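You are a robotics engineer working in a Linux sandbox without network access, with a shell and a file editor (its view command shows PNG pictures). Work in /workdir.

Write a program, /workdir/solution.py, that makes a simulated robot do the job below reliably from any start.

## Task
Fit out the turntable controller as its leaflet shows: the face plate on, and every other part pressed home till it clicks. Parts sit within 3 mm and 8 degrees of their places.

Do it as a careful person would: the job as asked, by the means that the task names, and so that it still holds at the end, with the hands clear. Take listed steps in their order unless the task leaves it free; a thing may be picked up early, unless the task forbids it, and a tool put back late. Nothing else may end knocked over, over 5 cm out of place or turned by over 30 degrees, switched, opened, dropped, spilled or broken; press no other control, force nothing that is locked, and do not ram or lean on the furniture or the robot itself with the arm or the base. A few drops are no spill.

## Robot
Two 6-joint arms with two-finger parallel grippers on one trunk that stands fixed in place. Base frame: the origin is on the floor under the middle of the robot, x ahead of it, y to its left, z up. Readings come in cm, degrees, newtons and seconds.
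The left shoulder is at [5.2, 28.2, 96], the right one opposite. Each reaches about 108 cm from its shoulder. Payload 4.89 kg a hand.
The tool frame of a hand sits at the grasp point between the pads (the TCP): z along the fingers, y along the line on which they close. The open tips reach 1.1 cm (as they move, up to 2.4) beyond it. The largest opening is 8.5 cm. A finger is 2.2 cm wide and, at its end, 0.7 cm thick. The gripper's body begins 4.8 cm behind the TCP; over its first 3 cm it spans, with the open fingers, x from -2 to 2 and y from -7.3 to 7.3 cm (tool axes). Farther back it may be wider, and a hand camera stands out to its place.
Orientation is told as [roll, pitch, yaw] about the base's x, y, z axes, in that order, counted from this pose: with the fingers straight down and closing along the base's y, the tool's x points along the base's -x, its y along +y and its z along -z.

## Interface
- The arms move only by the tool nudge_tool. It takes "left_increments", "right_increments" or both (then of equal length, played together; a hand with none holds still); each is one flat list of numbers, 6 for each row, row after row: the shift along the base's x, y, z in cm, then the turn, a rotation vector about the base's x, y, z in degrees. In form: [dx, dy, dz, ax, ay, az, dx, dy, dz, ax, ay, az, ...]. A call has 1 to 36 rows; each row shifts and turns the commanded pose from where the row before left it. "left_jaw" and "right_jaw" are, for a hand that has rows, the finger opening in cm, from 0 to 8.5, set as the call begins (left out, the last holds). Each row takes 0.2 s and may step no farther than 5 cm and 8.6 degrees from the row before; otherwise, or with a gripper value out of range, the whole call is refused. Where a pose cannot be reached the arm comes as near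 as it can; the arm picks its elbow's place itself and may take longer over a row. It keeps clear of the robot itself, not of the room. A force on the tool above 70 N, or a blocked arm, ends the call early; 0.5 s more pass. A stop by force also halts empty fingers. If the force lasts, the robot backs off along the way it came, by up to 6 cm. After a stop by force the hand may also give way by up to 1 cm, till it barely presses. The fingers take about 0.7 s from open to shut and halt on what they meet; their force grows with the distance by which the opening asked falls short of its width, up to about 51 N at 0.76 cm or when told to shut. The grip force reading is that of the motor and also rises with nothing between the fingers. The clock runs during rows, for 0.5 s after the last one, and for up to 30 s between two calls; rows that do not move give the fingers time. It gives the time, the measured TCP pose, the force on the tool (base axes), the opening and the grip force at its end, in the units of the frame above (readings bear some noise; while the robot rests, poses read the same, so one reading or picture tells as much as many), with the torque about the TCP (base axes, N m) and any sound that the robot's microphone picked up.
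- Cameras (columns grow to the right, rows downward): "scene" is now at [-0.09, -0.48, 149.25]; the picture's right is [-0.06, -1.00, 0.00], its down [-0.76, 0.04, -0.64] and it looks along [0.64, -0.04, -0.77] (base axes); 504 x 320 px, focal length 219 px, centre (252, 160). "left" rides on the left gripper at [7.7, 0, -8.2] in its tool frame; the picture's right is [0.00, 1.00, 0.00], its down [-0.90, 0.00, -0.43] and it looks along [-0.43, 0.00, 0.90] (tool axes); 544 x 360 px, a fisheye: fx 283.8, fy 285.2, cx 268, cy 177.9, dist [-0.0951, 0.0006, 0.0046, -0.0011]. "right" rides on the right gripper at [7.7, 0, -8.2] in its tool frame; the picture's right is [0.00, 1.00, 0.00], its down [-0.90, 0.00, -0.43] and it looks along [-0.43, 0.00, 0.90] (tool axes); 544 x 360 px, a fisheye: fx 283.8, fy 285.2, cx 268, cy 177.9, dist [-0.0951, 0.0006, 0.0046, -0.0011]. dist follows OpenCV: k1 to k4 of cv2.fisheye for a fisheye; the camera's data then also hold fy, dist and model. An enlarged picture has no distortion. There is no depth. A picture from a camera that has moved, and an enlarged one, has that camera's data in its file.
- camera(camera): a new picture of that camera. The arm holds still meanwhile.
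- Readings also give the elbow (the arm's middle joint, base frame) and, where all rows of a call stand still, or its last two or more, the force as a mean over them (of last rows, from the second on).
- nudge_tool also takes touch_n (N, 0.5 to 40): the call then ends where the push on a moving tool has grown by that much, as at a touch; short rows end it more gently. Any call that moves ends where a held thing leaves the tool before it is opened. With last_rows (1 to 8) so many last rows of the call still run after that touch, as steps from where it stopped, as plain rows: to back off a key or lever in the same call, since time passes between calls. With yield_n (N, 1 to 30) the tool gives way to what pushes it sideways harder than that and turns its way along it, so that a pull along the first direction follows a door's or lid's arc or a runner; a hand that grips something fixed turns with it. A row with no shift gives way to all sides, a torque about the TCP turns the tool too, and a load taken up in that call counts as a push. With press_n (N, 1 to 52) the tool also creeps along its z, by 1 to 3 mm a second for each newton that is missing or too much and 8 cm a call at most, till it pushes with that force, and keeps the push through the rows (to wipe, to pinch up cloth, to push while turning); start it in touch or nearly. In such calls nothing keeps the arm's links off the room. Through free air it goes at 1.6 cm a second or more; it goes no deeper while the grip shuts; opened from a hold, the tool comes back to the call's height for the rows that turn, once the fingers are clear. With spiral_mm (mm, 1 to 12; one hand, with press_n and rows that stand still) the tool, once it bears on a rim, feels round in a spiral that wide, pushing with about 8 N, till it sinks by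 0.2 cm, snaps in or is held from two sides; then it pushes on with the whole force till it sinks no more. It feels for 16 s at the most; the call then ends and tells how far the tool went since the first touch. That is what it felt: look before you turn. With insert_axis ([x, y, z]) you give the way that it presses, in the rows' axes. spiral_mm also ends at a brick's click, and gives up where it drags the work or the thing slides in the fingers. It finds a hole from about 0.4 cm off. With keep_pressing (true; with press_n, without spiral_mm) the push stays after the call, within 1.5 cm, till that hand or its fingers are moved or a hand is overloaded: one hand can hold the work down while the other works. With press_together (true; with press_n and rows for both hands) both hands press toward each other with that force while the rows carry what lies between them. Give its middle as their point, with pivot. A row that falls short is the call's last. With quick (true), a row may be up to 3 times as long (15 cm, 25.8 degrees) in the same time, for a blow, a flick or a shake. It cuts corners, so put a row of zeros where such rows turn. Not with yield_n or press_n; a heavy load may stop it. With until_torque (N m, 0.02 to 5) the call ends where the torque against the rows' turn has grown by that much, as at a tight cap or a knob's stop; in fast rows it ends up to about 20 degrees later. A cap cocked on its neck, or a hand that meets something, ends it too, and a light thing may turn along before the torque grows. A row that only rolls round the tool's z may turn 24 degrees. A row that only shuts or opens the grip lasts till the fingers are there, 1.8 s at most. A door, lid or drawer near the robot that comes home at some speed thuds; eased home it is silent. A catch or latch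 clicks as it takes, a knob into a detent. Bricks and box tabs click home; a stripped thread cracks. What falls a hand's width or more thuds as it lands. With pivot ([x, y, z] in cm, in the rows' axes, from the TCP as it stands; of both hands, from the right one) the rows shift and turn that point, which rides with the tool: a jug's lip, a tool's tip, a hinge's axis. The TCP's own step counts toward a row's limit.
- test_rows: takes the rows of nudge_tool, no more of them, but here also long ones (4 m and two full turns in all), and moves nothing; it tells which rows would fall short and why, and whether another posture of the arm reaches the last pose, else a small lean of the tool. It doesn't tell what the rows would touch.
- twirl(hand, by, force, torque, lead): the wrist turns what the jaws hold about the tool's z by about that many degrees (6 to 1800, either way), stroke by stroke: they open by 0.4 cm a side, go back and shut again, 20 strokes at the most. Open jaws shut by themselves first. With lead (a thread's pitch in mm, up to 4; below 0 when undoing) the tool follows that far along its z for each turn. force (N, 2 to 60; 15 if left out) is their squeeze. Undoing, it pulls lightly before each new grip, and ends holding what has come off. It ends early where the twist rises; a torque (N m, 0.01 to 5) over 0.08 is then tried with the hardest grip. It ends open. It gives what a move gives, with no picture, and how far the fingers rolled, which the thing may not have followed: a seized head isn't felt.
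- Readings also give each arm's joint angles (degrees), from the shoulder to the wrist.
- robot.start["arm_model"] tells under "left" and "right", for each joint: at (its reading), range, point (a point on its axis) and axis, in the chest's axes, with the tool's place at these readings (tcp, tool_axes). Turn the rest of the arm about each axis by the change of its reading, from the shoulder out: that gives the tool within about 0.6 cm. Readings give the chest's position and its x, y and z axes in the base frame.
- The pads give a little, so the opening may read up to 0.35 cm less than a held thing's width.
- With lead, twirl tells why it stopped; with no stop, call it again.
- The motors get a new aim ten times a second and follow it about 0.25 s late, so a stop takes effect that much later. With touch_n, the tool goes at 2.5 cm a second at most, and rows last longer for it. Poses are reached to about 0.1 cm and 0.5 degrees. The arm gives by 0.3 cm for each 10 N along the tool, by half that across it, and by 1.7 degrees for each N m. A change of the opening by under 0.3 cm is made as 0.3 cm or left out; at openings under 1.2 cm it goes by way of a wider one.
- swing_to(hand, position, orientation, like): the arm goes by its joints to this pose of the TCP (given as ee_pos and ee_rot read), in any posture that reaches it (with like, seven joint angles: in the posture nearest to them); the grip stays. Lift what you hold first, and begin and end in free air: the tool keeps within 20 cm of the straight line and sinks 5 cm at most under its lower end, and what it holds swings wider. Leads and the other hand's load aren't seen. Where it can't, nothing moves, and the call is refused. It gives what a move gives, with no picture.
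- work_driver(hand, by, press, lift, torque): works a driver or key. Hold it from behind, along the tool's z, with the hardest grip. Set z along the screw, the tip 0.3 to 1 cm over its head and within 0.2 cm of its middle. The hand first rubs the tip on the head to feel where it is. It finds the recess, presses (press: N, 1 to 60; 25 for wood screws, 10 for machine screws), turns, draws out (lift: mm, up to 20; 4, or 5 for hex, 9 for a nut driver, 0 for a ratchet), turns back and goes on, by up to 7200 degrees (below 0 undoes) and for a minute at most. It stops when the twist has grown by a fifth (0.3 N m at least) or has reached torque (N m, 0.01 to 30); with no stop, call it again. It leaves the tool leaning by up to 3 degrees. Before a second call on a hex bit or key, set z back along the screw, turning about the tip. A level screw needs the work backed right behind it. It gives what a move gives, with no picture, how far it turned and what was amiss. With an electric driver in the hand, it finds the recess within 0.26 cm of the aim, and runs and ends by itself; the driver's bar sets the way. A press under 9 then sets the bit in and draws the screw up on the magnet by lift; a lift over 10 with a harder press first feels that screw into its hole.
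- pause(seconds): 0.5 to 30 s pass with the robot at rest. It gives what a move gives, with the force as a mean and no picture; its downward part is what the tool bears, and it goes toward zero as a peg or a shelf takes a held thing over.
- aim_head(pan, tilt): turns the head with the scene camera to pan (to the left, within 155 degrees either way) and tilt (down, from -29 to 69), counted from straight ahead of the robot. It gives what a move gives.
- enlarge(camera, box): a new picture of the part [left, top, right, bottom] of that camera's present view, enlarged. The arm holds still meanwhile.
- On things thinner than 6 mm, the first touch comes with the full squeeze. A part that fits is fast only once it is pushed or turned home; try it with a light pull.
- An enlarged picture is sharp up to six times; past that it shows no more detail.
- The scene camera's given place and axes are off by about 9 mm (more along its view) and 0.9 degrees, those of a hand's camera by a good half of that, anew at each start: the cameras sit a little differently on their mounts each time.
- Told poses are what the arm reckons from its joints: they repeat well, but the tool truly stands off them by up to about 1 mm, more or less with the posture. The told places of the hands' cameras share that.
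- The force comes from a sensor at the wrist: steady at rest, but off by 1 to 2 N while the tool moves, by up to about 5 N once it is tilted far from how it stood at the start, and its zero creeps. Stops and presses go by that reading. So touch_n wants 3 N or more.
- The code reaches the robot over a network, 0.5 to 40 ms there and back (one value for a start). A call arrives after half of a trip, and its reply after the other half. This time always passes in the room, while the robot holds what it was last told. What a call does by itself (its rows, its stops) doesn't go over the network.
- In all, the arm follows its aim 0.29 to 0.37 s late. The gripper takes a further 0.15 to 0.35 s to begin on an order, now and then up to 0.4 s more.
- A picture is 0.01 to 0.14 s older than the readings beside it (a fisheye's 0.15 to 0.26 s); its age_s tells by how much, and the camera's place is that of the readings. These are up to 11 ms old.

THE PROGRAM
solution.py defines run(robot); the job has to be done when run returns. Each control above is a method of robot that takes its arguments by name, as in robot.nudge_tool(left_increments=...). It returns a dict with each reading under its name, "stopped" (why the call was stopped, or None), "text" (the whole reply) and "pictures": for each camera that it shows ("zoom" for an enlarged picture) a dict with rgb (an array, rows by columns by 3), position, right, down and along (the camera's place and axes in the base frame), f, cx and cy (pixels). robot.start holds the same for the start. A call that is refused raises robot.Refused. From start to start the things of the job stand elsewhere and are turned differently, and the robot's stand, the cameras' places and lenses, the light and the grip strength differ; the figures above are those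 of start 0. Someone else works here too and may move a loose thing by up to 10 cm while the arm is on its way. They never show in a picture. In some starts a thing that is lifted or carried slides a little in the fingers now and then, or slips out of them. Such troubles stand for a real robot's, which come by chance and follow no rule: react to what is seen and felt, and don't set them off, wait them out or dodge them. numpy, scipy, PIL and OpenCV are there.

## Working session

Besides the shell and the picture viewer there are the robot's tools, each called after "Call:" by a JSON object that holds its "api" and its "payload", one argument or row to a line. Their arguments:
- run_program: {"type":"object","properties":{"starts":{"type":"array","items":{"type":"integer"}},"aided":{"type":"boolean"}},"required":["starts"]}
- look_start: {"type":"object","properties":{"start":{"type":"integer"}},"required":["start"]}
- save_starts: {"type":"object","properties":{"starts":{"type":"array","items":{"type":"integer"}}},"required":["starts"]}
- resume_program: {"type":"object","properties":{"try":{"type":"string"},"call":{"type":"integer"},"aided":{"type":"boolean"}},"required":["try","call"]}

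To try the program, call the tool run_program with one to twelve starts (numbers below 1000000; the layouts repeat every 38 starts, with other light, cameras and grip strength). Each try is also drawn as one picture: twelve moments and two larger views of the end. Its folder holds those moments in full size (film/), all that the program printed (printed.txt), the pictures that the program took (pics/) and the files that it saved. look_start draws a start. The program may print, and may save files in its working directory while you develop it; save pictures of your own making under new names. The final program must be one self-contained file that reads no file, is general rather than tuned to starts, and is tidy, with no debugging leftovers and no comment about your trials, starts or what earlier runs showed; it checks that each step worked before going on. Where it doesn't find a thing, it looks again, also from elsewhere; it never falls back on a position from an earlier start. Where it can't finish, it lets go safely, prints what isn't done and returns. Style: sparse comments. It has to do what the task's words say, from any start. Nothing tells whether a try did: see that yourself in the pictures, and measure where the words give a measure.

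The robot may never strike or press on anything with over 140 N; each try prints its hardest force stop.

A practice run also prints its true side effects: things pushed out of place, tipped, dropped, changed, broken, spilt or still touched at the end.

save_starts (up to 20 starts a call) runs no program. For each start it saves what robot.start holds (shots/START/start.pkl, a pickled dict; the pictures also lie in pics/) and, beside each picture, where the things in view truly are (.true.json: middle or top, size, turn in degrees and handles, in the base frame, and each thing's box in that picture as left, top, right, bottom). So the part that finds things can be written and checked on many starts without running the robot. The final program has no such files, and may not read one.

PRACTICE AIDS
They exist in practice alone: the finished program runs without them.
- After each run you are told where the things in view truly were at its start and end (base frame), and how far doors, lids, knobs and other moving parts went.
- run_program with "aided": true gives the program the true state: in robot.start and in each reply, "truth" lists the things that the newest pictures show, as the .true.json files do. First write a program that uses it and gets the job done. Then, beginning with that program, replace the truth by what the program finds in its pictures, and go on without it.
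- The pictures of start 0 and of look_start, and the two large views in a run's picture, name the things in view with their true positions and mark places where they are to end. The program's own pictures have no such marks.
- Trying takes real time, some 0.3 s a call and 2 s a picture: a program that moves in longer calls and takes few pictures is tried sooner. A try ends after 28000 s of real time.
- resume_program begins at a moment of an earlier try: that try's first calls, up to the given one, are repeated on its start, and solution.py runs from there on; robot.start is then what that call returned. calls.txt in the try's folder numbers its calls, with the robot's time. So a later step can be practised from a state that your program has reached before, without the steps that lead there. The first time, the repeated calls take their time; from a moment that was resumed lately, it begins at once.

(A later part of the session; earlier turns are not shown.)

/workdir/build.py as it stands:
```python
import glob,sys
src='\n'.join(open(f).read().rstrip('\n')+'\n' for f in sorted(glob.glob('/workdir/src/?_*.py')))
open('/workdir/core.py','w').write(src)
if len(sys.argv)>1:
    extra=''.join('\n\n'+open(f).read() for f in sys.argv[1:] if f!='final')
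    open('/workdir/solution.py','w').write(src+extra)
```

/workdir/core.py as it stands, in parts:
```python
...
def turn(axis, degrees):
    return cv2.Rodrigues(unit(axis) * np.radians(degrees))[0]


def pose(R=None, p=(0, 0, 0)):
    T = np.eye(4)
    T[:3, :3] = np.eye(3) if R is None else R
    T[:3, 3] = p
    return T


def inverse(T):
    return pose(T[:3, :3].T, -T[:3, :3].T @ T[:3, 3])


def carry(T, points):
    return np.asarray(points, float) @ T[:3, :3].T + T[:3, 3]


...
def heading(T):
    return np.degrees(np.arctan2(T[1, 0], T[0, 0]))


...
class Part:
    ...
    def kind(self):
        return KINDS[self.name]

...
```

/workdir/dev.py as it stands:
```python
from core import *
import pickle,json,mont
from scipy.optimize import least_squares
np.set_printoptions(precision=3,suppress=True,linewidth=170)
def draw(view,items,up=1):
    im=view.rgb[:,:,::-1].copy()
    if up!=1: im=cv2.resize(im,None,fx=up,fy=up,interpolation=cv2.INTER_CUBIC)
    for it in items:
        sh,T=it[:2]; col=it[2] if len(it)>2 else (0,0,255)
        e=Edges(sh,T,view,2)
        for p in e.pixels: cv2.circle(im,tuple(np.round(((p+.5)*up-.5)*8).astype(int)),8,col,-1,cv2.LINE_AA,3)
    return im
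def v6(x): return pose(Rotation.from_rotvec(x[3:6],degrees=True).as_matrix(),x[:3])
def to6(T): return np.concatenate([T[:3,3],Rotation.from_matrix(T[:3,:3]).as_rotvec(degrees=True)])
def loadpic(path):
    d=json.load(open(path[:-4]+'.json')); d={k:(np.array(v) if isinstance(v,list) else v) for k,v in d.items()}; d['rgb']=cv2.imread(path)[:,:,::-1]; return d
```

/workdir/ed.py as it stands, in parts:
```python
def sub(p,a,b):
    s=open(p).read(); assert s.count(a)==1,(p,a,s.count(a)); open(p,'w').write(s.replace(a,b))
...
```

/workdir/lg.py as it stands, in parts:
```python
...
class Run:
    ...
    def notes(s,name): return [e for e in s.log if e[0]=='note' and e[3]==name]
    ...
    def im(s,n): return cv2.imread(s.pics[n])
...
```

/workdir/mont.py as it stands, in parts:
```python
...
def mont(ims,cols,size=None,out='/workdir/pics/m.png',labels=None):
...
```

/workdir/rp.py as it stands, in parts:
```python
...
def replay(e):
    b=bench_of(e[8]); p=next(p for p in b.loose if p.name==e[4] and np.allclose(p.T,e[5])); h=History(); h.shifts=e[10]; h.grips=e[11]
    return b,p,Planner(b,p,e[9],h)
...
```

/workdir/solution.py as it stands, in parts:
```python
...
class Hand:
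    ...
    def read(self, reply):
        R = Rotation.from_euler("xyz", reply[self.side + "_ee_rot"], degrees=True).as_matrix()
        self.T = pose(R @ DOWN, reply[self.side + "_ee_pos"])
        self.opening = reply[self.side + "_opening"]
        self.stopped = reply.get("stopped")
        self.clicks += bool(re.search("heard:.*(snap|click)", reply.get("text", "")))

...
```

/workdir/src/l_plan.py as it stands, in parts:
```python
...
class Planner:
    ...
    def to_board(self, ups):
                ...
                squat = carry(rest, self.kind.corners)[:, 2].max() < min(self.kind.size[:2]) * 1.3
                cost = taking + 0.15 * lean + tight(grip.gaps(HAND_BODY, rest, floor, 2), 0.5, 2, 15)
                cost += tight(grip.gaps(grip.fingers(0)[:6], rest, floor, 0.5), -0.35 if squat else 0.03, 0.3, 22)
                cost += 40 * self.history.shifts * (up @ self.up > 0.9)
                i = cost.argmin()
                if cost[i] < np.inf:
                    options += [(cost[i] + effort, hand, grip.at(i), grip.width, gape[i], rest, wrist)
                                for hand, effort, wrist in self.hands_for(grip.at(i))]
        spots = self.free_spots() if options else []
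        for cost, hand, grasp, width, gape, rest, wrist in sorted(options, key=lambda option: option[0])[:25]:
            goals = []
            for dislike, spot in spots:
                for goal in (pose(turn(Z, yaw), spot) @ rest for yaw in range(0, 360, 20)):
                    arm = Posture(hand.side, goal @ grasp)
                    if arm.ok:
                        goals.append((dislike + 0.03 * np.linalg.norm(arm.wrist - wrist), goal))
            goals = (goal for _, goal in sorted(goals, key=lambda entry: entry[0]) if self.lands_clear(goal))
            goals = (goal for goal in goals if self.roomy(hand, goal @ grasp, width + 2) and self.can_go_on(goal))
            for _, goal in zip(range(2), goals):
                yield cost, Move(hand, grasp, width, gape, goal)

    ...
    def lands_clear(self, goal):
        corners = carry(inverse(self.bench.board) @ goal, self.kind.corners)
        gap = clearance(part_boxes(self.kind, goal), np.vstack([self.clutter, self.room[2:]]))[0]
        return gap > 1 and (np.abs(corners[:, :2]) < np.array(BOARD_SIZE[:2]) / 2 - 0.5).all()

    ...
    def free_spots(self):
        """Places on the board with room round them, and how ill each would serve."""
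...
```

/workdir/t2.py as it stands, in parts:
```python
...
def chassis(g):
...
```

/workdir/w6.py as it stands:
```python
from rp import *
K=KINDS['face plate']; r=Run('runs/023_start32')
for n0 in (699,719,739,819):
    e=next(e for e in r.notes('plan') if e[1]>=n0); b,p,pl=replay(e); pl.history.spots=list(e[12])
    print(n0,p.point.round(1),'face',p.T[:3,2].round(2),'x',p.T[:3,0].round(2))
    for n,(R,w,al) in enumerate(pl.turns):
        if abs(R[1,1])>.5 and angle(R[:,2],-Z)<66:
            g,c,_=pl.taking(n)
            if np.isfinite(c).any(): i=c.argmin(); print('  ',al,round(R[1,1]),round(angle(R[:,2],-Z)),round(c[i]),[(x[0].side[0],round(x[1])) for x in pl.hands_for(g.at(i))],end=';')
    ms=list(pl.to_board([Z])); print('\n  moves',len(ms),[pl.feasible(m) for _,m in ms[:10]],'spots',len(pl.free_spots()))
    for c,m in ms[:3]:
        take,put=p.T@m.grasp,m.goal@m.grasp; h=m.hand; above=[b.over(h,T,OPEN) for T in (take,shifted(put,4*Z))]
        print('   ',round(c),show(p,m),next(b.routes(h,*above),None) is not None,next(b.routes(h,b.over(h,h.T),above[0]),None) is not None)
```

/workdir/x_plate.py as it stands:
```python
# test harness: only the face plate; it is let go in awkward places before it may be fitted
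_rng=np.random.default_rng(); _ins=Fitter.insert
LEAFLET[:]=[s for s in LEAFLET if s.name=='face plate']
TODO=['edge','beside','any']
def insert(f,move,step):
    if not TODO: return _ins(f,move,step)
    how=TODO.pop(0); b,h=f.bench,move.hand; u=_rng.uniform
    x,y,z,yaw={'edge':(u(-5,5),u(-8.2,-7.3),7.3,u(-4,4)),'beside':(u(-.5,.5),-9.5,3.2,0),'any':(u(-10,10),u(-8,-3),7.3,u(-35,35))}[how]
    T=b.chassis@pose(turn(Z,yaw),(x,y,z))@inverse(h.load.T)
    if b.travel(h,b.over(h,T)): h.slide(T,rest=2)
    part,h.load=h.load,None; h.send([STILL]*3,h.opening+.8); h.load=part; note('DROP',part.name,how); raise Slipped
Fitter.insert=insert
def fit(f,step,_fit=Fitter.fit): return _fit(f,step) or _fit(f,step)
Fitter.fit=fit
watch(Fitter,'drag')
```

```bash
cd /workdir && python3 - <<'E'
from ed import *
sub('src/l_plan.py','''                for goal in (pose(turn(Z, yaw), spot) @ rest for yaw in range(0, 360, 20)):
''','''                for goal in (pose(turn(Z, yaw), spot) @ rest for yaw in yaws):
''')
sub('src/l_plan.py','''        spots = self.free_spots() if options else []
''','''        spots, yaws = self.free_spots() if options else [], heading(self.bench.board) + np.arange(0, 360, 18)
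''')
sub('src/l_plan.py','''        corners = carry(inverse(self.bench.board) @ goal, self.kind.corners)
''','''        corners = carry(inverse(self.bench.board) @ goal, np.clip(self.kind.corners, -5.5, 5.5))
''')
E
python3 build.py; python3 w6.py | grep -v ";"; python3 - <<'E'
from rp import *
import matplotlib
E
python3 - <<'E'
from rp import *
r=Run('runs/023_start32'); e=next(e for e in r.notes('plan') if e[1]>=699); b,p,pl=replay(e); I=inverse(b.board)
print('chassis',carry(I,b.chassis[:3,3]).round(1)); print([(q.colour,*carry(I,q.point)[:2].round(0).tolist()) for q in b.loose]); print([carry(I,s)[:2].round(0).tolist() for _,s in pl.free_spots()])
E
```

```text
699 [ 41.9 -23.1  84.5] face [-0.18 -0.98  0.  ] x [0. 0. 1.]
  moves 9 [True, True, True, True, True, True, True, True, True] spots 7
    42 right lean 60 w 4.00 gape 5.70 board 0 tip [3.95 0.   0.66] y [0. 1. 0.] z [-0.5   0.   -0.87] goal [ 42.  -23.1  74.9] True True
    48 right lean 60 w 4.00 gape 5.70 board 0 tip [7.95 0.   0.66] y [0. 1. 0.] z [-0.5   0.   -0.87] goal [ 42.  -23.1  74.9] True True
    48 right lean 60 w 4.00 gape 5.70 board 0 tip [7.95 0.   0.66] y [ 0. -1.  0.] z [-0.5   0.   -0.87] goal [ 42.  -23.1  74.9] True True
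719 [ 36.  -23.   84.5] face [-0.18 -0.98  0.  ] x [-0.  0.  1.]
  moves 9 [True, True, True, True, True, True, True, True, True] spots 7
    46 right lean 60 w 4.00 gape 5.70 board 0 tip [3.95 0.   0.66] y [0. 1. 0.] z [-0.5   0.   -0.87] goal [ 42.  -23.1  74.9] True True
    51 right lean 60 w 4.00 gape 5.70 board 0 tip [7.95 0.   0.66] y [ 0. -1.  0.] z [-0.5   0.   -0.87] goal [ 42.  -23.1  74.9] True True
    51 right lean 60 w 4.00 gape 5.70 board 0 tip [7.95 0.   0.66] y [0. 1. 0.] z [-0.5   0.   -0.87] goal [ 42.  -23.1  74.9] True True
739 [ 42.  -23.1  84.5] face [-0.17 -0.99  0.  ] x [0. 0. 1.]
  moves 9 [True, True, True, True, True, True, True, True, True] spots 7
    41 right lean 60 w 4.00 gape 5.70 board 0 tip [3.95 0.   0.66] y [0. 1. 0.] z [-0.5   0.   -0.87] goal [ 42.  -23.1  74.9] True True
    47 right lean 60 w 4.00 gape 5.70 board 0 tip [7.95 0.   0.66] y [ 0. -1.  0.] z [-0.5   0.   -0.87] goal [ 42.  -23.1  74.9] True True
    47 right lean 60 w 4.00 gape 5.70 board 0 tip [7.95 0.   0.66] y [0. 1. 0.] z [-0.5   0.   -0.87] goal [ 42.  -23.1  74.9] True True
819 [ 50.1 -15.2  84.5] face [ 0.17 -0.99 -0.  ] x [-0.  0. -1.]
  moves 0 [] spots 7
chassis [0. 2. 0.]
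[('white', -19.0, -1.0), ('green', -20.0, 10.0), ('black', 20.0, -2.0), ('black', 18.0, 7.0), ('black', 15.0, 1.0), ('orange', -5.0, -10.0), ('purple', -10.0, 15.0), ('blue', 15.0, -14.0), ('green', -28.0, -2.0), ('black', 26.0, -5.0), ('red', 26.0, 14.0), ('black', 13.0, -16.0), ('black', -19.0, -19.0), ('black', -10.0, -3.0), ('purple', -40.0, 29.0), ('black', -1.0, -17.0)]
[[-19.0, -1.0], [-19.0, -7.0], [-27.0, -11.0], [-27.0, 7.0], [27.0, 5.0], [-15.0, -11.0], [7.0, -11.0]]Traceback (most recent call last):
  File "<stdin>", line 2, in <module>
ModuleNotFoundError: No module named 'matplotlib'
```

```bash
cd /workdir && sed -e "/^LEAFLET\[:\]/d" -e "s/    if not TODO: return/    if not TODO or step.name!='face plate': return/" x_plate.py > x_plate2.py && python3 build.py x_log.py x_job.py x_plate2.py && python3 -c "import ast;ast.parse(open('solution.py').read())"
```

```text
(no output)
```

Call:
{"api": "run_program", "payload": {
  "starts": [32,34,18,22,25,37],
  "aided": true
}}

```text
start 32: the program ran to its end; ended at 2397 s after 1228 calls; force stops 0; side effects: none; picture: runs/024_start32/film.png
truly, at the start (base frame, cm): controller chassis middle [44.7, -42.2, 78.0], turned -91.0 degrees; face plate middle [33.5, -23.0, 75.6], turned -91.0 degrees; orange relay middle [33.0, -36.9, 76.0], turned 101.0 degrees; fuse carrier middle [39.7, -62.6, 75.5], turned 120.0 degrees; fuse carrier middle [36.9, -68.1, 75.5], turned 70.0 degrees; short terminal plug middle [41.4, -14.3, 75.5], turned 162.0 degrees; long terminal plug middle [52.8, -22.7, 75.5], turned 148.0 degrees; timer module middle [28.7, -56.6, 75.6], turned 77.0 degrees; round capacitor middle [57.6, -32.3, 76.1], turned -67.0 degrees; fluted knob middle [43.4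, -57.2, 75.7], turned -35.0 degrees; fluted knob middle [49.8, -60.6, 75.7], turned 88.0 degrees; red lamp lens middle [55.9, -68.2, 75.7], turned 37.0 degrees; blue work board middle [42.7, -42.1, 74.4], turned -91.0 degrees; controller leaflet middle [75.1, -48.9, 87.3], turned -97.0 degrees; purple cloth middle [70.2, -13.8, 75.6], its own corners [[71.8, -1.6, 74.1], [76.5, -14.1, 74.1], [63.2, -21.1, 74.1], [61.4, -18.3, 74.1]], 26% lying open; cross coupler middle [59.5, -93.5, 75.3], turned -45.0 degrees
truly, at the end (base frame, cm): controller chassis middle [44.8, -42.2, 78.0], turned -91.0 degrees; face plate middle [52.8, -29.6, 75.6], turned -36.0 degrees; orange relay middle [49.5, -34.9, 79.8], turned 88.0 degrees; fuse carrier middle [49.3, -44.5, 79.0], turned 88.0 degrees; fuse carrier middle [49.3, -49.1, 78.9], turned 90.0 degrees; short terminal plug middle [45.3, -34.8, 78.9], turned 89.0 degrees; long terminal plug middle [45.2, -40.0, 78.9], turned -92.0 degrees; timer module middle [45.1, -47.2, 79.2], turned 89.0 degrees; round capacitor middle [49.4, -39.7, 79.6], turned 125.0 degrees; fluted knob middle [43.4, -57.2, 75.7], turned -35.0 degrees; fluted knob middle [49.9, -60.6, 75.7], turned 88.0 degrees; red lamp lens middle [55.9, -68.2, 75.7], turned 37.0 degrees
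The short plug was not gripped; looking for it again.
The face plate slipped out of the fingers; looking for it.
The face plate was not gripped; looking for it again.
The face plate was not gripped; looking for it again.
The face plate was not gripped; looking for it again.
The face plate was not gripped; looking for it again.
The face plate was not gripped; looking for it again.
The face plate was not gripped; looking for it again.
The face plate was not gripped; looking for it again.
The face plate was not gripped; looking for it again.
The face plate was not gripped; looking for it again.
The face plate was not gripped; looking for it again.
The face plate was not gripped; looking for it again.
The face plate was not gripped; looking for it again.
The face plate was not gripped; looking for it again.
The face plate was not gripped; looking for it again.
The face plate was not gripped; looking for it again.
The face plate was not gripped; looking for it again.
The face plate was not gripped; looking for it again.
The face plate was not gripped; looking for it again.
The face plate was not gripped; looking for it again.
The face plate was not gripped; looking for it again.
The face plate was not gripped; looking for it again.
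The face plate was not gripped; looking for it again.
The face plate was not gripped; looking for it again.
The face plate was not gripped; looking for it again.
The face plate was not gripped; looking for it again.
The face plate was not gripped; looking for it again.
Stopped: GiveUp('the face plate could not be fitted')
Not fitted: face plate, knob, knob, lens
calls 1228 t 2397.1 cpu 620

start 34: the program ran to its end; ended at 2525 s after 1711 calls; force stops 0; side effects: none; picture: runs/024_start34/film.png
truly, at the start (base frame, cm): controller chassis middle [46.3, -40.8, 78.0], turned -88.0 degrees; face plate middle [34.1, -22.2, 75.6], turned -88.0 degrees; orange relay middle [53.4, -22.1, 76.0], turned 7.0 degrees; fuse carrier middle [33.0, -52.9, 75.5], turned -96.0 degrees; fuse carrier middle [39.2, -68.1, 75.5], turned -149.0 degrees; short terminal plug middle [34.4, -36.2, 75.5], turned 112.0 degrees; long terminal plug middle [56.0, -28.6, 75.5], turned 49.0 degrees; timer module middle [51.1, -56.3, 75.6], turned 131.0 degrees; round capacitor middle [40.0, -18.9, 76.1], turned 15.0 degrees; fluted knob middle [31.5, -64.0, 75.7], turned -18.0 degrees; fluted knob middle [29.7, -48.2, 75.7], turned -42.0 degrees; red lamp lens middle [56.4, -68.1, 75.7], turned -63.0 degrees; purple cloth middle [70.2, -13.8, 75.6], its own corners [[71.8, -1.6, 74.1], [76.5, -14.1, 74.1], [63.2, -21.0, 74.1], [61.4, -18.3, 74.1]], 26% lying open; blue work board middle [44.3, -40.8, 74.4], turned -88.0 degrees
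truly, at the end (base frame, cm): controller chassis middle [46.4, -40.8, 78.0], turned -88.0 degrees; face plate middle [36.2, -40.8, 75.6], turned -88.0 degrees; orange relay middle [50.7, -33.3, 79.8], turned 93.0 degrees; fuse carrier middle [51.1, -42.8, 78.9], turned -87.0 degrees; fuse carrier middle [51.3, -47.5, 79.0], turned -88.0 degrees; short terminal plug middle [46.5, -33.4, 78.9], turned 92.0 degrees; long terminal plug middle [46.7, -38.6, 78.9], turned 93.0 degrees; timer module middle [47.0, -45.8, 79.2], turned 93.0 degrees; round capacitor middle [50.9, -38.0, 79.7], turned -27.0 degrees; fluted knob middle [31.5, -64.0, 75.7], turned -18.0 degrees; fluted knob middle [29.7, -48.2, 75.7], turned -42.0 degrees; red lamp lens middle [56.4, -68.1, 75.7], turned -63.0 degrees; blue work board middle [44.3, -40.9, 74.4], turned -88.0 degrees
The face plate slipped out of the fingers; looking for it.
The face plate slipped out of the fingers; looking for it.
Stopped: GiveUp('the face plate could not be fitted')
Not fitted: face plate, knob, knob, lens
calls 1711 t 2525.1 cpu 348

start 18: the program ran to its end; ended at 1293 s after 813 calls; force stops 0; side effects: none; picture: runs/024_start18/film.png
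truly, at the start (base frame, cm): controller chassis middle [75.0, -5.0, 78.0], turned -46.0 degrees; face plate middle [51.5, 3.7, 75.6], turned 126.0 degrees; orange relay middle [65.3, 6.8, 76.0], turned -139.0 degrees; fuse carrier middle [73.1, -25.0, 75.5], turned -21.0 degrees; fuse carrier middle [90.2, -2.9, 75.5], turned 179.0 degrees; short terminal plug middle [56.8, 8.4, 75.5], turned 56.0 degrees; long terminal plug middle [60.7, 3.1, 75.5], turned 132.0 degrees; timer module middle [90.8, -16.4, 75.6], turned -6.0 degrees; round capacitor middle [58.3, 15.1, 76.1], turned -55.0 degrees; fluted knob middle [72.3, -18.6, 75.7], turned -44.0 degrees; red lamp lens middle [75.7, -21.9, 75.7], turned 75.0 degrees; purple cloth middle [73.5, 32.8, 75.6], its own corners [[66.0, 42.5, 74.1], [78.2, 37.0, 74.1], [73.7, 22.7, 74.1], [70.5, 23.4, 74.1]], 26% lying open; blue work board middle [73.6, -6.3, 74.4], turned -46.0 degrees
truly, at the end (base frame, cm): controller chassis middle [75.1, -4.9, 78.0], turned -46.0 degrees; face plate middle [71.7, -8.1, 79.0], turned -46.0 degrees; orange relay middle [73.3, 3.6, 79.8], turned 134.0 degrees; fuse carrier middle [83.1, -6.7, 78.9], turned -47.0 degrees; fuse carrier middle [79.9, -3.3, 78.9], turned -46.0 degrees; short terminal plug middle [70.3, 0.7, 78.9], turned 134.0 degrees; long terminal plug middle [73.8, -3.1, 78.9], turned 134.0 degrees; timer module middle [78.8, -8.3, 79.2], turned -46.0 degrees; round capacitor middle [76.6, 0.1, 79.6], turned -81.0 degrees; fluted knob middle [67.5, -3.6, 80.7], turned 61.0 degrees; fluted knob middle [71.5, -7.8, 80.7], turned -32.0 degrees; red lamp lens middle [76.0, -12.6, 80.6], turned 71.0 degrees
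The face plate slipped out of the fingers; looking for it.
The face plate slipped out of the fingers; looking for it.
The face plate slipped out of the fingers; looking for it.
The knob was not gripped; looking for it again.
All parts are fitted.
calls 813 t 1293.2 cpu 90

start 22: the program ran to its end; ended at 1723 s after 1079 calls; force stops 1, the hardest at 70 N; side effects: none; picture: runs/024_start22/film.png
truly, at the start (base frame, cm): controller chassis middle [64.0, 6.6, 78.0], turned -47.0 degrees; face plate middle [42.6, 12.6, 75.6], turned -47.0 degrees; orange relay middle [66.3, 22.8, 76.0], turned -82.0 degrees; fuse carrier middle [67.0, -14.3, 75.5], turned 43.0 degrees; fuse carrier middle [60.8, -10.6, 75.5], turned 31.0 degrees; short terminal plug middle [47.8, 26.0, 75.5], turned -6.0 degrees; long terminal plug middle [43.8, 19.6, 75.5], turned 115.0 degrees; timer module middle [76.3, -2.8, 75.6], turned -46.0 degrees; round capacitor middle [59.4, 25.4, 76.1], turned -115.0 degrees; fluted knob middle [74.2, -16.2, 75.7], turned 69.0 degrees; fluted knob middle [70.5, -19.5, 75.7], turned -83.0 degrees; red lamp lens middle [83.8, -9.3, 75.7], turned -55.0 degrees; blue work board middle [62.6, 5.2, 74.4], turned -47.0 degrees; purple cloth middle [62.9, 43.4, 75.6], its own corners [[55.4, 53.1, 74.1], [67.6, 47.6, 74.1], [63.1, 33.3, 74.1], [59.9, 34.0, 74.1]], 26% lying open; controller leaflet middle [92.1, 22.6, 87.3], turned -49.0 degrees
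truly, at the end (base frame, cm): controller chassis middle [66.0, 8.5, 78.0], turned -46.0 degrees; face plate middle [62.7, 5.3, 79.0], turned -46.0 degrees; orange relay middle [64.2, 17.0, 79.8], turned 134.0 degrees; fuse carrier middle [70.9, 10.1, 79.0], turned 134.0 degrees; fuse carrier middle [74.1, 6.8, 79.0], turned 134.0 degrees; short terminal plug middle [61.1, 14.1, 78.9], turned 134.0 degrees; long terminal plug middle [64.8, 10.3, 78.9], turned 134.0 degrees; timer module middle [69.8, 5.2, 79.2], turned -45.0 degrees; round capacitor middle [67.5, 13.6, 79.6], turned -126.0 degrees; fluted knob middle [58.4, 9.7, 80.7], turned 80.0 degrees; fluted knob middle [62.5, 5.6, 80.7], turned -71.0 degrees; red lamp lens middle [67.1, 0.8, 80.6], turned -40.0 degrees; purple cloth middle [62.9, 43.4, 75.6], its own corners [[55.4, 53.1, 74.1], [67.6, 47.6, 74.1], [63.1, 33.3, 74.1], [59.9, 34.0, 74.1]], 26% lying open
The long plug slipped out of the fingers; looking for it.
The timer slipped out of the fingers; looking for it.
The face plate slipped out of the fingers; looking for it.
The face plate slipped out of the fingers; looking for it.
The face plate was not gripped; looking for it again.
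The face plate was not gripped; looking for it again.
The face plate was not gripped; looking for it again.
The face plate was not gripped; looking for it again.
The face plate was not gripped; looking for it again.
The face plate slipped out of the fingers; looking for it.
The face plate slipped out of the fingers; looking for it.
All parts are fitted.
calls 1079 t 1723.2 cpu 168

start 25: the program ran to its end; ended at 2400 s after 1487 calls; force stops 1, the hardest at 70 N; side effects: none; picture: runs/024_start25/film.png
truly, at the start (base frame, cm): controller chassis middle [69.3, 3.2, 78.0], turned -45.0 degrees; face plate middle [53.6, 1.2, 75.6], turned 126.0 degrees; orange relay middle [64.7, 22.9, 76.0], turned -49.0 degrees; fuse carrier middle [92.3, -2.6, 75.5], turned 70.0 degrees; fuse carrier middle [87.1, -15.3, 75.5], turned -156.0 degrees; short terminal plug middle [58.9, 28.2, 75.5], turned 114.0 degrees; long terminal plug middle [54.9, 11.2, 75.5], turned -47.0 degrees; timer module middle [82.3, -20.7, 75.6], turned -66.0 degrees; round capacitor middle [51.0, 14.1, 76.1], turned 160.0 degrees; fluted knob middle [84.8, -2.5, 75.7], turned -177.0 degrees; fluted knob middle [66.9, -11.4, 75.7], turned 120.0 degrees; red lamp lens middle [89.9, -11.6, 75.7], turned 19.0 degrees; purple cloth middle [66.5, 39.9, 75.6], its own corners [[59.0, 49.6, 74.1], [71.1, 44.1, 74.1], [66.6, 29.8, 74.1], [63.5, 30.4, 74.1]], 26% lying open; blue work board middle [67.9, 1.8, 74.4], turned -45.0 degrees; controller leaflet middle [98.6, 15.6, 87.3], turned -36.0 degrees
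truly, at the end (base frame, cm): controller chassis middle [79.8, 13.9, 77.6], turned -41.0 degrees; face plate middle [74.4, 6.1, 75.6], turned -41.0 degrees; orange relay middle [77.3, 22.3, 79.1], turned -40.0 degrees; fuse carrier middle [84.5, 16.0, 78.2], turned 140.0 degrees; fuse carrier middle [88.0, 13.0, 78.2], turned 139.0 degrees; short terminal plug middle [74.5, 19.1, 78.5], turned 139.0 degrees; long terminal plug middle [78.4, 15.7, 78.6], turned -41.0 degrees; timer module middle [83.9, 11.0, 78.8], turned -41.0 degrees; round capacitor middle [80.9, 19.1, 78.9], turned -152.0 degrees; fluted knob middle [84.8, -2.5, 75.7], turned -177.0 degrees; fluted knob middle [66.2, -13.2, 75.7], turned 118.0 degrees; red lamp lens middle [89.9, -11.6, 75.7], turned 19.0 degrees
The face plate slipped out of the fingers; looking for it.
The face plate slipped out of the fingers; looking for it.
The face plate was not gripped; looking for it again.
The face plate was not gripped; looking for it again.
The face plate was not gripped; looking for it again.
The face plate was not gripped; looking for it again.
The face plate was not gripped; looking for it again.
The face plate was not gripped; looking for it again.
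The face plate was not gripped; looking for it again.
The face plate was not gripped; looking for it again.
The face plate was not gripped; looking for it again.
The face plate was not gripped; looking for it again.
The face plate was not gripped; looking for it again.
The face plate was not gripped; looking for it again.
The face plate was not gripped; looking for it again.
The face plate was not gripped; looking for it again.
The face plate was not gripped; looking for it again.
The face plate was not gripped; looking for it again.
The face plate was not gripped; looking for it again.
The face plate was not gripped; looking for it again.
The face plate was not gripped; looking for it again.
The face plate was not gripped; looking for it again.
The face plate was not gripped; looking for it again.
The face plate was not gripped; looking for it again.
The face plate was not gripped; looking for it again.
The face plate was not gripped; looking for it again.
Stopped: GiveUp('the face plate could not be fitted')
Not fitted: face plate, knob, knob, lens
calls 1487 t 2399.7 cpu 285

start 37: the program ran to its end; ended at 2458 s after 1586 calls; force stops 0; side effects: none; picture: runs/024_start37/film.png
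truly, at the start (base frame, cm): controller chassis middle [69.4, 8.9, 78.0], turned -45.0 degrees; face plate middle [47.8, 14.1, 75.6], turned -45.0 degrees; orange relay middle [56.9, 15.7, 76.0], turned -126.0 degrees; fuse carrier middle [83.0, 0.0, 75.5], turned -105.0 degrees; fuse carrier middle [86.5, -7.7, 75.5], turned -163.0 degrees; short terminal plug middle [59.1, 24.0, 75.5], turned 175.0 degrees; long terminal plug middle [61.7, 27.1, 75.5], turned -6.0 degrees; timer module middle [95.7, 0.9, 75.6], turned -167.0 degrees; round capacitor middle [49.3, 26.9, 76.1], turned 159.0 degrees; fluted knob middle [79.5, -13.8, 75.7], turned 68.0 degrees; red lamp lens middle [81.0, -6.9, 75.7], turned 40.0 degrees; blue work board middle [68.0, 7.5, 74.4], turned -45.0 degrees; purple cloth middle [66.5, 47.0, 75.6], its own corners [[59.0, 56.7, 74.1], [71.1, 51.2, 74.1], [66.6, 36.8, 74.1], [63.5, 37.5, 74.1]], 26% lying open; controller leaflet middle [97.3, 25.2, 87.3], turned -45.0 degrees
truly, at the end (base frame, cm): controller chassis middle [75.2, 14.4, 78.0], turned -45.0 degrees; face plate middle [68.8, 7.8, 75.6], turned -45.0 degrees; orange relay middle [73.2, 22.9, 79.8], turned 136.0 degrees; fuse carrier middle [80.0, 16.1, 78.9], turned 135.0 degrees; fuse carrier middle [83.2, 12.9, 79.0], turned 136.0 degrees; short terminal plug middle [70.3, 19.9, 78.9], turned 135.0 degrees; long terminal plug middle [73.9, 16.2, 78.9], turned 135.0 degrees; timer module middle [79.0, 11.1, 79.2], turned -44.0 degrees; round capacitor middle [76.6, 19.5, 79.6], turned -160.0 degrees; fluted knob middle [79.5, -13.8, 75.7], turned 68.0 degrees; fluted knob middle [89.1, 5.0, 75.7], turned 42.0 degrees; red lamp lens middle [81.0, -6.9, 75.7], turned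 40.0 degrees; purple cloth middle [66.5, 47.0, 75.6], its own corners [[59.0, 56.7, 74.1], [71.1, 51.2, 74.1], [66.6, 36.8, 74.1], [63.5, 37.5, 74.1]], 26% lying open
The relay slipped out of the fingers; looking for it.
The short plug slipped out of the fingers; looking for it.
The long plug slipped out of the fingers; looking for it.
The long plug was not gripped; looking for it again.
The timer slipped out of the fingers; looking for it.
The face plate slipped out of the fingers; looking for it.
The face plate was not gripped; looking for it again.
The face plate slipped out of the fingers; looking for it.
The face plate was not gripped; looking for it again.
The face plate was not gripped; looking for it again.
The face plate was not gripped; looking for it again.
The face plate was not gripped; looking for it again.
The face plate was not gripped; looking for it again.
The face plate was not gripped; looking for it again.
The face plate was not gripped; looking for it again.
The face plate was not gripped; looking for it again.
The face plate was not gripped; looking for it again.
The face plate was not gripped; looking for it again.
The face plate was not gripped; looking for it again.
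The face plate was not gripped; looking for it again.
The face plate was not gripped; looking for it again.
The face plate was not gripped; looking for it again.
The face plate was not gripped; looking for it again.
The face plate was not gripped; looking for it again.
The face plate was not gripped; looking for it again.
The face plate was not gripped; looking for it again.
The face plate was not gripped; looking for it again.
The face plate was not gripped; looking for it again.
The face plate was not gripped; looking for it again.
The face plate was not gripped; looking for it again.
The face plate was not gripped; looking for it again.
Stopped: GiveUp('the face plate could not be fitted')
Not fitted: face plate, knob, knob, lens
calls 1586 t 2458.0 cpu 286
```

```bash
cd /workdir; for s in 22 25 37 34 32; do echo == $s; python3 tr.py runs/024_start$s | awk '/DROP face plate/{f=1} f' | grep -v "recover None\|SEARCH" | cut -c1-170 | head -22; done
```

```text
== 22
560 NOTE DROP face plate edge
581 PLAN face plate at [52.5  0.6 76.4] tilt 180 ('left', 'lean 30/60', 'w 4.0', 'gape 5.7', 'board 90', array([46.7, 15.3, 84.4])) cpu 0.5
605 PLAN face plate at [46.7 15.4 84.4] tilt 90 ('right', 'lean 53/38', 'w 4.0', 'gape 5.7', 'board 0', array([40.4, 15.9, 74.8])) cpu 0.9
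625 PLAN face plate at [40.3 15.9 74.8] tilt 0 ('right', 'lean 0/0', 'w 4.0', 'gape 5.7', 'seat', array([60.8,  3.5, 78.3])) cpu 0.2
640 NOTE DROP face plate beside
664 PLAN face plate at [57.   0.5 74.9] tilt 0 ('left', 'lean 20/20', 'w 2.6', 'gape 3.3', 'PLUCK', array([55.3, -3. , 74.8])) cpu 1.7
664 674 pick False
694 PLAN face plate at [57.5  1.1 74.9] tilt 0 ('left', 'lean 20/20', 'w 2.7', 'gape 3.3', 'PLUCK', array([56.6, -4.5, 74.8])) cpu 1.8
703 1118 l5 jaw=0.0 [55.59  0.05 78.74] [-20.   1. 105.] F [-0.  0.  4.] w 0.0 stops so far: 1, the hardest at 70 the force on the tool passed its l
694 705 pick False
726 PLAN face plate at [58.4  1.5 75. ] tilt 0 ('left', 'lean 20/20', 'w 2.7', 'gape 3.3', 'PLUCK', array([56.6, -4.5, 74.8])) cpu 1.7
726 735 pick False
757 PLAN face plate at [58.3  1.6 74.9] tilt 0 ('right', 'lean 20/20', 'w 2.5', 'gape 3.3', 'PLUCK', array([52.5, -0.1, 74.8])) cpu 1.5
757 767 pick False
791 791 fallen_at None
791 797 inspect white [58.3  1.6 75.6] True
798 PLAN face plate at [59.1  2.4 74.9] tilt 1 ('left', 'lean 20/20', 'w 2.4', 'gape 3.0', 'PLUCK', array([52.6, -0.1, 74.8])) cpu 1.7
798 807 pick False
817 817 fallen_at None
817 823 inspect white [59.1  2.4 75.6] True
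824 PLAN face plate at [59.   2.4 74.9] tilt 0 ('left', 'lean 28/28', 'w 3.2', 'gape 3.8', 'PLUCK', array([52.5, -0.1, 74.8])) cpu 1.7
834 1341 l2  [65.32 -4.44 84.76] [ -20.  -20. -135.] F [-1. -1. -1.] w 0.0 stops so far: 1, the hardest at 70 the held thing left the tool; the 
== 25
578 NOTE DROP face plate edge
599 PLAN face plate at [59.1 -4.1 76.5] tilt 180 ('left', 'lean 30/60', 'w 4.0', 'gape 5.7', 'board 90', array([50.1, 10. , 84.5])) cpu 0.5
618 PLAN face plate at [50.1 10.  84.5] tilt 90 ('left', 'lean 60/30', 'w 4.0', 'gape 5.7', 'board 0', array([53.7, 14.6, 74.9])) cpu 0.4
638 PLAN face plate at [53.7 14.5 74.9] tilt 0 ('left', 'lean 0/0', 'w 4.0', 'gape 5.7', 'seat', array([66. ,  0. , 78.3])) cpu 0.3
653 NOTE DROP face plate beside
675 PLAN face plate at [62.4 -3.2 75. ] tilt 0 ('left', 'lean 20/20', 'w 2.3', 'gape 2.9', 'PLUCK', array([53.7,  0.4, 74.9])) cpu 1.7
684 1096 l5 jaw=0.0 [60.94 -4.22 78.72] [ 25.  -0. -45.] F [-2. -2.  1.] w 0.0 the held thing left the tool; the 
675 686 pick False
708 PLAN face plate at [63.  -2.7 75. ] tilt 0 ('right', 'lean 20/20', 'w 2.3', 'gape 2.9', 'PLUCK', array([53.7,  0.4, 74.9])) cpu 1.6
708 717 pick False
740 PLAN face plate at [63.  -2.6 75. ] tilt 0 ('left', 'lean 20/20', 'w 2.9', 'gape 3.5', 'PLUCK', array([53.7,  0.4, 74.9])) cpu 1.5
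748 1208 l5 jaw=0.0 [61.2  -3.35 78.76] [-21.   0. 105.] F [-2. -1.  1.] w 0.0 the held thing left the tool; the 
740 750 pick False
771 PLAN face plate at [63.8 -2.2 75. ] tilt 0 ('left', 'lean 20/20', 'w 2.9', 'gape 3.5', 'PLUCK', array([53.7,  0.4, 74.9])) cpu 1.8
771 781 pick False
803 803 fallen_at None
803 809 inspect white [63.8 -2.2 75.7] True
810 PLAN face plate at [64.5 -1.4 75. ] tilt 0 ('left', 'lean 20/20', 'w 2.4', 'gape 2.9', 'PLUCK', array([53.7,  0.4, 74.9])) cpu 1.9
810 819 pick False
829 829 fallen_at None
829 835 inspect white [64.5 -1.4 75.7] True
836 PLAN face plate at [64.5 -1.4 75. ] tilt 0 ('left', 'lean 20/20', 'w 2.7', 'gape 3.3', 'PLUCK', array([53.7,  0.4, 74.9])) cpu 1.9
== 37
759 NOTE DROP face plate edge
780 PLAN face plate at [58.8  1.4 73.9] tilt 19 ('left', 'lean 20/20', 'w 4.3', 'gape 4.9', 'PLUCK', array([56.5,  3.1, 75.5])) cpu 1.5
788 1186 l5 jaw=0.0 [64.13 -4.35 77.76] [-1. 20. 29.] F [-1. -0.  2.] w 0.0 the held thing left the tool; the 
780 790 pick False
810 PLAN face plate at [57.1  3.3 76.4] tilt 180 ('left', 'lean 30/60', 'w 4.0', 'gape 5.7', 'board 90', array([53.1, 18.7, 84.5])) cpu 0.5
829 PLAN face plate at [53.1 18.8 84.5] tilt 90 ('left', 'lean 60/30', 'w 4.0', 'gape 5.7', 'board 0', array([56.6, 23.1, 74.9])) cpu 0.4
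849 PLAN face plate at [56.7 23.2 74.9] tilt 0 ('left', 'lean 0/0', 'w 4.0', 'gape 5.7', 'seat', array([66.2,  5.8, 78.2])) cpu 0.2
864 NOTE DROP face plate beside
886 PLAN face plate at [62.6  2.6 75. ] tilt 0 ('left', 'lean 20/20', 'w 2.3', 'gape 2.8', 'PLUCK', array([56.5, 28.8, 74.9])) cpu 1.7
895 1377 l5 jaw=0.0 [61.1   1.47 78.72] [ 25.  -1. -45.] F [-0.  0.  1.] w 0.0 the held thing left the tool; the 
886 897 pick False
917 PLAN face plate at [63.2  3.1 74.9] tilt 0 ('left', 'lean 20/20', 'w 2.3', 'gape 3.0', 'PLUCK', array([56.5, 28.8, 74.9])) cpu 1.8
917 928 pick False
948 PLAN face plate at [63.6  3.5 74.9] tilt 0 ('left', 'lean 20/20', 'w 2.3', 'gape 3.0', 'PLUCK', array([53.8,  6.1, 74.9])) cpu 1.7
957 1499 l5 jaw=0.0 [62.12  2.38 78.64] [ 26.  -0. -45.] F [1. 1. 1.] w 0.0 the held thing left the tool; the 
948 959 pick False
979 PLAN face plate at [64.3  4.1 74.9] tilt 0 ('left', 'lean 20/20', 'w 2.3', 'gape 2.9', 'PLUCK', array([53.8,  6.1, 74.9])) cpu 2.0
988 1573 l5 jaw=0.0 [63.42  2.51 78.76] [-20.   0. 120.] F [0. 0. 2.] w 0.0 the held thing left the tool; the 
979 990 pick False
1012 1012 fallen_at None
1012 1018 inspect white [64.3  4.1 75.7] True
1019 PLAN face plate at [65.   4.7 74.9] tilt 0 ('left', 'lean 20/20', 'w 2.7', 'gape 3.2', 'PLUCK', array([53.8,  6.1, 74.9])) cpu 1.8
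== 34
586 NOTE DROP face plate edge
619 PLAN face plate at [ 34.3 -43.3  76.3] tilt 180 ('right', 'lean 30/60', 'w 4.0', 'gape 5.7', 'board 90', array([ 42.4, -59.3,  84.5])) cpu 0.4
638 PLAN face plate at [ 42.3 -59.4  84.5] tilt 90 ('right', 'lean 60/30', 'w 4.0', 'gape 5.7', 'board 0', array([ 46.3, -63.9,  74.9])) cpu 0.4
658 PLAN face plate at [ 46.3 -63.9  74.9] tilt 0 ('right', 'lean 0/0', 'w 4.0', 'gape 5.7', 'seat', array([ 41.9, -41. ,  78.2])) cpu 0.2
674 NOTE DROP face plate beside
705 PLAN face plate at [ 37.  -40.9  74.9] tilt 0 None cpu 1.9
705 713 drag None
745 PLAN face plate at [ 37.  -40.9  74.8] tilt 0 None cpu 1.7
745 752 drag None
783 PLAN face plate at [ 37.  -40.9  74.8] tilt 0 None cpu 1.7
783 790 drag None
821 PLAN face plate at [ 37.  -40.9  74.8] tilt 0 None cpu 1.9
821 828 drag None
859 PLAN face plate at [ 36.9 -40.9  74.9] tilt 0 None cpu 2.0
859 865 drag None
896 PLAN face plate at [ 36.9 -40.9  74.8] tilt 0 None cpu 1.9
896 902 drag None
933 PLAN face plate at [ 36.8 -40.9  74.8] tilt 0 None cpu 2.1
933 939 drag None
978 PLAN face plate at [ 36.8 -40.9  74.8] tilt 0 None cpu 1.8
978 984 drag None
1015 PLAN face plate at [ 36.8 -40.9  74.9] tilt 0 None cpu 2.1
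== 32
554 NOTE DROP face plate edge
587 PLAN face plate at [ 32.5 -45.9  76.3] tilt 180 ('right', 'lean 45/45', 'w 4.0', 'gape 5.7', 'board 90', array([ 43.4, -22.6,  84.4])) cpu 0.4
606 PLAN face plate at [ 43.4 -22.6  84.4] tilt 90 ('right', 'lean 60/30', 'w 4.0', 'gape 5.7', 'board 0', array([ 50. , -23.2,  74.8])) cpu 0.3
610 610 confirm False
606 610 pick False
629 PLAN face plate at [ 53.3 -22.8  70.5] tilt 38 ('right', 'lean 20/20', 'w 2.1', 'gape 3.0', 'PLUCK', array([ 41. , -67.4,  80.4])) cpu 1.2
632 632 confirm False
629 632 pick False
651 PLAN face plate at [ 53.3 -25.   71.9] tilt 90 ('right', 'lean 7/38', 'w 1.5', 'gape 3.2', 'board 90', array([ 44.3, -16.3,  76.8])) cpu 1.1
654 654 confirm False
651 654 pick False
673 PLAN face plate at [ 52.6 -22.6  70.6] tilt 38 ('right', 'lean 20/20', 'w 2.1', 'gape 3.0', 'PLUCK', array([ 35. , -67.3,  80.2])) cpu 1.3
676 676 confirm False
673 676 pick False
696 PLAN face plate at [ 53.8 -23.   72.2] tilt 143 ('right', 'lean 19/52', 'w 4.0', 'gape 5.7', 'board 90', array([ 50.2, -22.4,  84.4])) cpu 0.5
699 699 confirm False
696 699 pick False
718 PLAN face plate at [ 49.6 -31.6  77.5] tilt 37 ('right', 'lean 37/0', 'w 4.0', 'gape 5.7', 'seat', array([ 40.2, -42.1,  78.2])) cpu 0.3
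721 721 confirm False
718 721 pick False
740 PLAN face plate at [ 52.6 -23.8  71.4] tilt 37 ('right', 'lean 26/15', 'w 4.0', 'gape 5.7', 'board 0', array([ 50. , -23.2,  74.8])) cpu 0.8
743 743 confirm False
```

```bash
cd /workdir && python3 tr.py runs/024_start34 705 714 | cut -c1-200; python3 tr.py runs/023_start32 185 192 | cut -c1-200; echo; python3 tr.py runs/024_start32 596 632 | cut -c1-170; python3 - <<'E'
from lg import *
r=Run('runs/024_start32'); last=None
for e in r.notes('truth'):
    for t in e[4]:
        if t['name']=='face plate' and 590<e[1]<660 and t!=last: print(e[1],t['centre'],t['yaw'],t['tilt']); last=t
ns=[n for n in r.pics if 598<n<630]; print(ns); mont.mont([r.im(n) for n in ns[:12]],6,(270,270),labels=ns)
E
```

```text
705 PLAN face plate at [ 37.  -40.9  74.9] tilt 0 None cpu 1.9
708 1028 l36 jaw=0.0 [ 36.98 -40.91  85.41] [  -0.   -0. -178.] F [-0.  0.  0.] w 0.0
709 1029 l3 jaw=0.0 [ 37.01 -40.89  85.43] [   0.    0. -178.] F [0. 0. 0.] w 0.0
710 1033 l16 touch_n=5 [ 37.06 -40.94  79.36] [   0.   -0. -178.] F [0. 0. 1.] w 0.0
711 1034 l15 touch_n=3 [ 37.06 -40.94  78.78] [   0.    0. -178.] F [0. 0. 1.] w 0.0 the force on the tool changed by a
712 1037 l12 press_n=5 [ 35.15 -41.06  78.76] [   0.    0. -178.] F [3. 0. 5.] w 0.0
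713 1039 l4  [ 35.05 -41.04  81.52] [   0.    0. -178.] F [ 0.  0. -0.] w 0.0
705 713 drag None
714 1040 l2  [ 35.04 -41.04  86.74] [   0.    0. -178.] F [ 0.  0. -0.] w 0.0
185   read face plate sc 0.55 lead 0.14 tilt 35 [ 35.15 -41.36  76.69]
185   read face plate sc 0.77 lead 0.15 tilt 35 [ 35.15 -41.36  76.7 ]
185 SEARCH face plate True
152 185 recover None
185 PLAN face plate at [ 34.7 -41.4  76.1] tilt 35 None cpu 1.5
187 234 r11 jaw=0.0 [ 35.17 -41.34  85.39] [  0.  -0. -31.] F [ 0. -1. -0.] w 0.0
188 237 r10 touch_n=5 [ 35.14 -41.3   81.35] [  0.  -0. -31.] F [ 0. -0.  0.] w 0.0
189 239 r15 touch_n=3 [ 35.16 -41.28  80.77] [  0.  -0. -31.] F [ 0. -1. -0.] w 0.0 the force on the tool changed by a
190 242 r12 press_n=5 [ 33.25 -41.36  80.56] [  0.   0. -31.] F [ 2. -2.  5.] w 0.0
191 244 r4  [ 33.11 -41.26  83.37] [  0.   0. -31.] F [ 1. -0. -0.] w 0.0
185 191 drag None
192 245 r2  [ 33.15 -41.29  86.57] [  0.   0. -31.] F [ 0. -1. -0.] w 0.0

596 925 r3  [ 32.07 -51.77  78.93] [ -0.  45. -94.] F [-0.  1.  1.] w 4.0
587 596 pick True
597 926 r1  [ 32.07 -51.74  79.74] [ -0.  45. -94.] F [-0.  0. -0.] w 4.0
599 934 r34  [ 42.41 -21.94  92.51] [  0. -45. -37.] F [ 0. -3. -2.] w 4.0
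600 600 fits_at True
601 935 r1  [ 42.45 -21.88  92.49] [ -1. -45. -37.] F [ 0. -2. -2.] w 4.0
602 937 r5 touch_n=5 [ 42.48 -21.94  90.91] [ -1. -45. -37.] F [ 0. -2. -3.] w 4.0
603 940 r27 touch_n=3 [ 42.47 -21.96  90.23] [ -1. -45. -37.] F [-0. -2. -1.] w 4.0 the force on the tool changed by a
604 942 r5 jaw=5.6 [ 42.47 -21.96  90.23] [ -1. -45. -37.] F [-0. -2. -2.] w 5.6
605 943 r4  [ 42.48 -21.95  92.74] [ -1. -45. -37.] F [ 0. -2. -2.] w 5.6
596 605 set_down None
606 PLAN face plate at [ 43.4 -22.6  84.4] tilt 90 ('right', 'lean 60/30', 'w 4.0', 'gape 5.7', 'board 0', array([ 50. , -23.2,  74.8])) cpu 0.3
607 945 r2  [ 42.48 -21.98  97.51] [ -0. -45. -37.] F [ 0. -3. -3.] w 5.6
609 949 r18 jaw=8.5 [ 45.51 -24.21  89.6 ] [  0.  60. -37.] F [-1.  1.  2.] w 8.48
610   match face plate [ 0.51 -0.2  -0.    0.35  0.03  0.13] 0.09
610 610 confirm False
606 610 pick False
612 953 r13 jaw=8.5 [ 44.65 -44.66  95.96] [ -0.   8. -90.] F [-1. -0.  0.] w 8.52
615 958 r22 jaw=8.5 [ 38.6  -45.64  94.65] [ -0. -24.  30.] F [ 0. -1. -0.] w 8.52
618 962 r15 jaw=8.5 [ 48.31 -48.39  94.63] [  0. -24. 120.] F [-1.  0.  1.] w 8.48
619   match assembly [-0.    0.02 -0.02  0.05  0.06  0.01] 0.66
619 619 fallen_at 
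621 965 r9 jaw=8.5 [ 49.51 -26.95  94.65] [ -0.   8. 150.] F [-0. -2. -1.] w 8.48
624 970 r20 jaw=8.5 [ 44.96 -32.05  93.11] [ -0. -24.  30.] F [-0. -1.  0.] w 8.52
627 975 r21 jaw=8.5 [ 47.72 -21.43  93.11] [  0. -24. -60.] F [ 0. -1. -3.] w 8.52
628   read face plate sc -0.30 lead 0.01 tilt 49 [ 53.84 -22.6   71.7 ]
628   read face plate sc 0.18 lead 0.00 tilt 38 [ 53.6  -22.44  71.06]
628 SEARCH face plate True
610 628 recover None
629 PLAN face plate at [ 53.3 -22.8  70.5] tilt 38 ('right', 'lean 20/20', 'w 2.1', 'gape 3.0', 'PLUCK', array([ 41. , -67.4,  80.4])) cpu 1.2
631 1001 r11 jaw=8.5 [ 46.94 -26.81  86.83] [ 20.   0. -45.] F [-0. -1.  1.] w 8.48
632   match face plate [ 0.12 -0.22 -0.02 -0.44 -0.67 -0.64] 0.08
632 632 confirm False
629 632 pick False
600 [43.9, -23.0, 86.8] -98.0 90
610 [52.8, -29.6, 75.6] -36.0 180
[600, 610, 613, 616, 619, 622, 625, 628]
```

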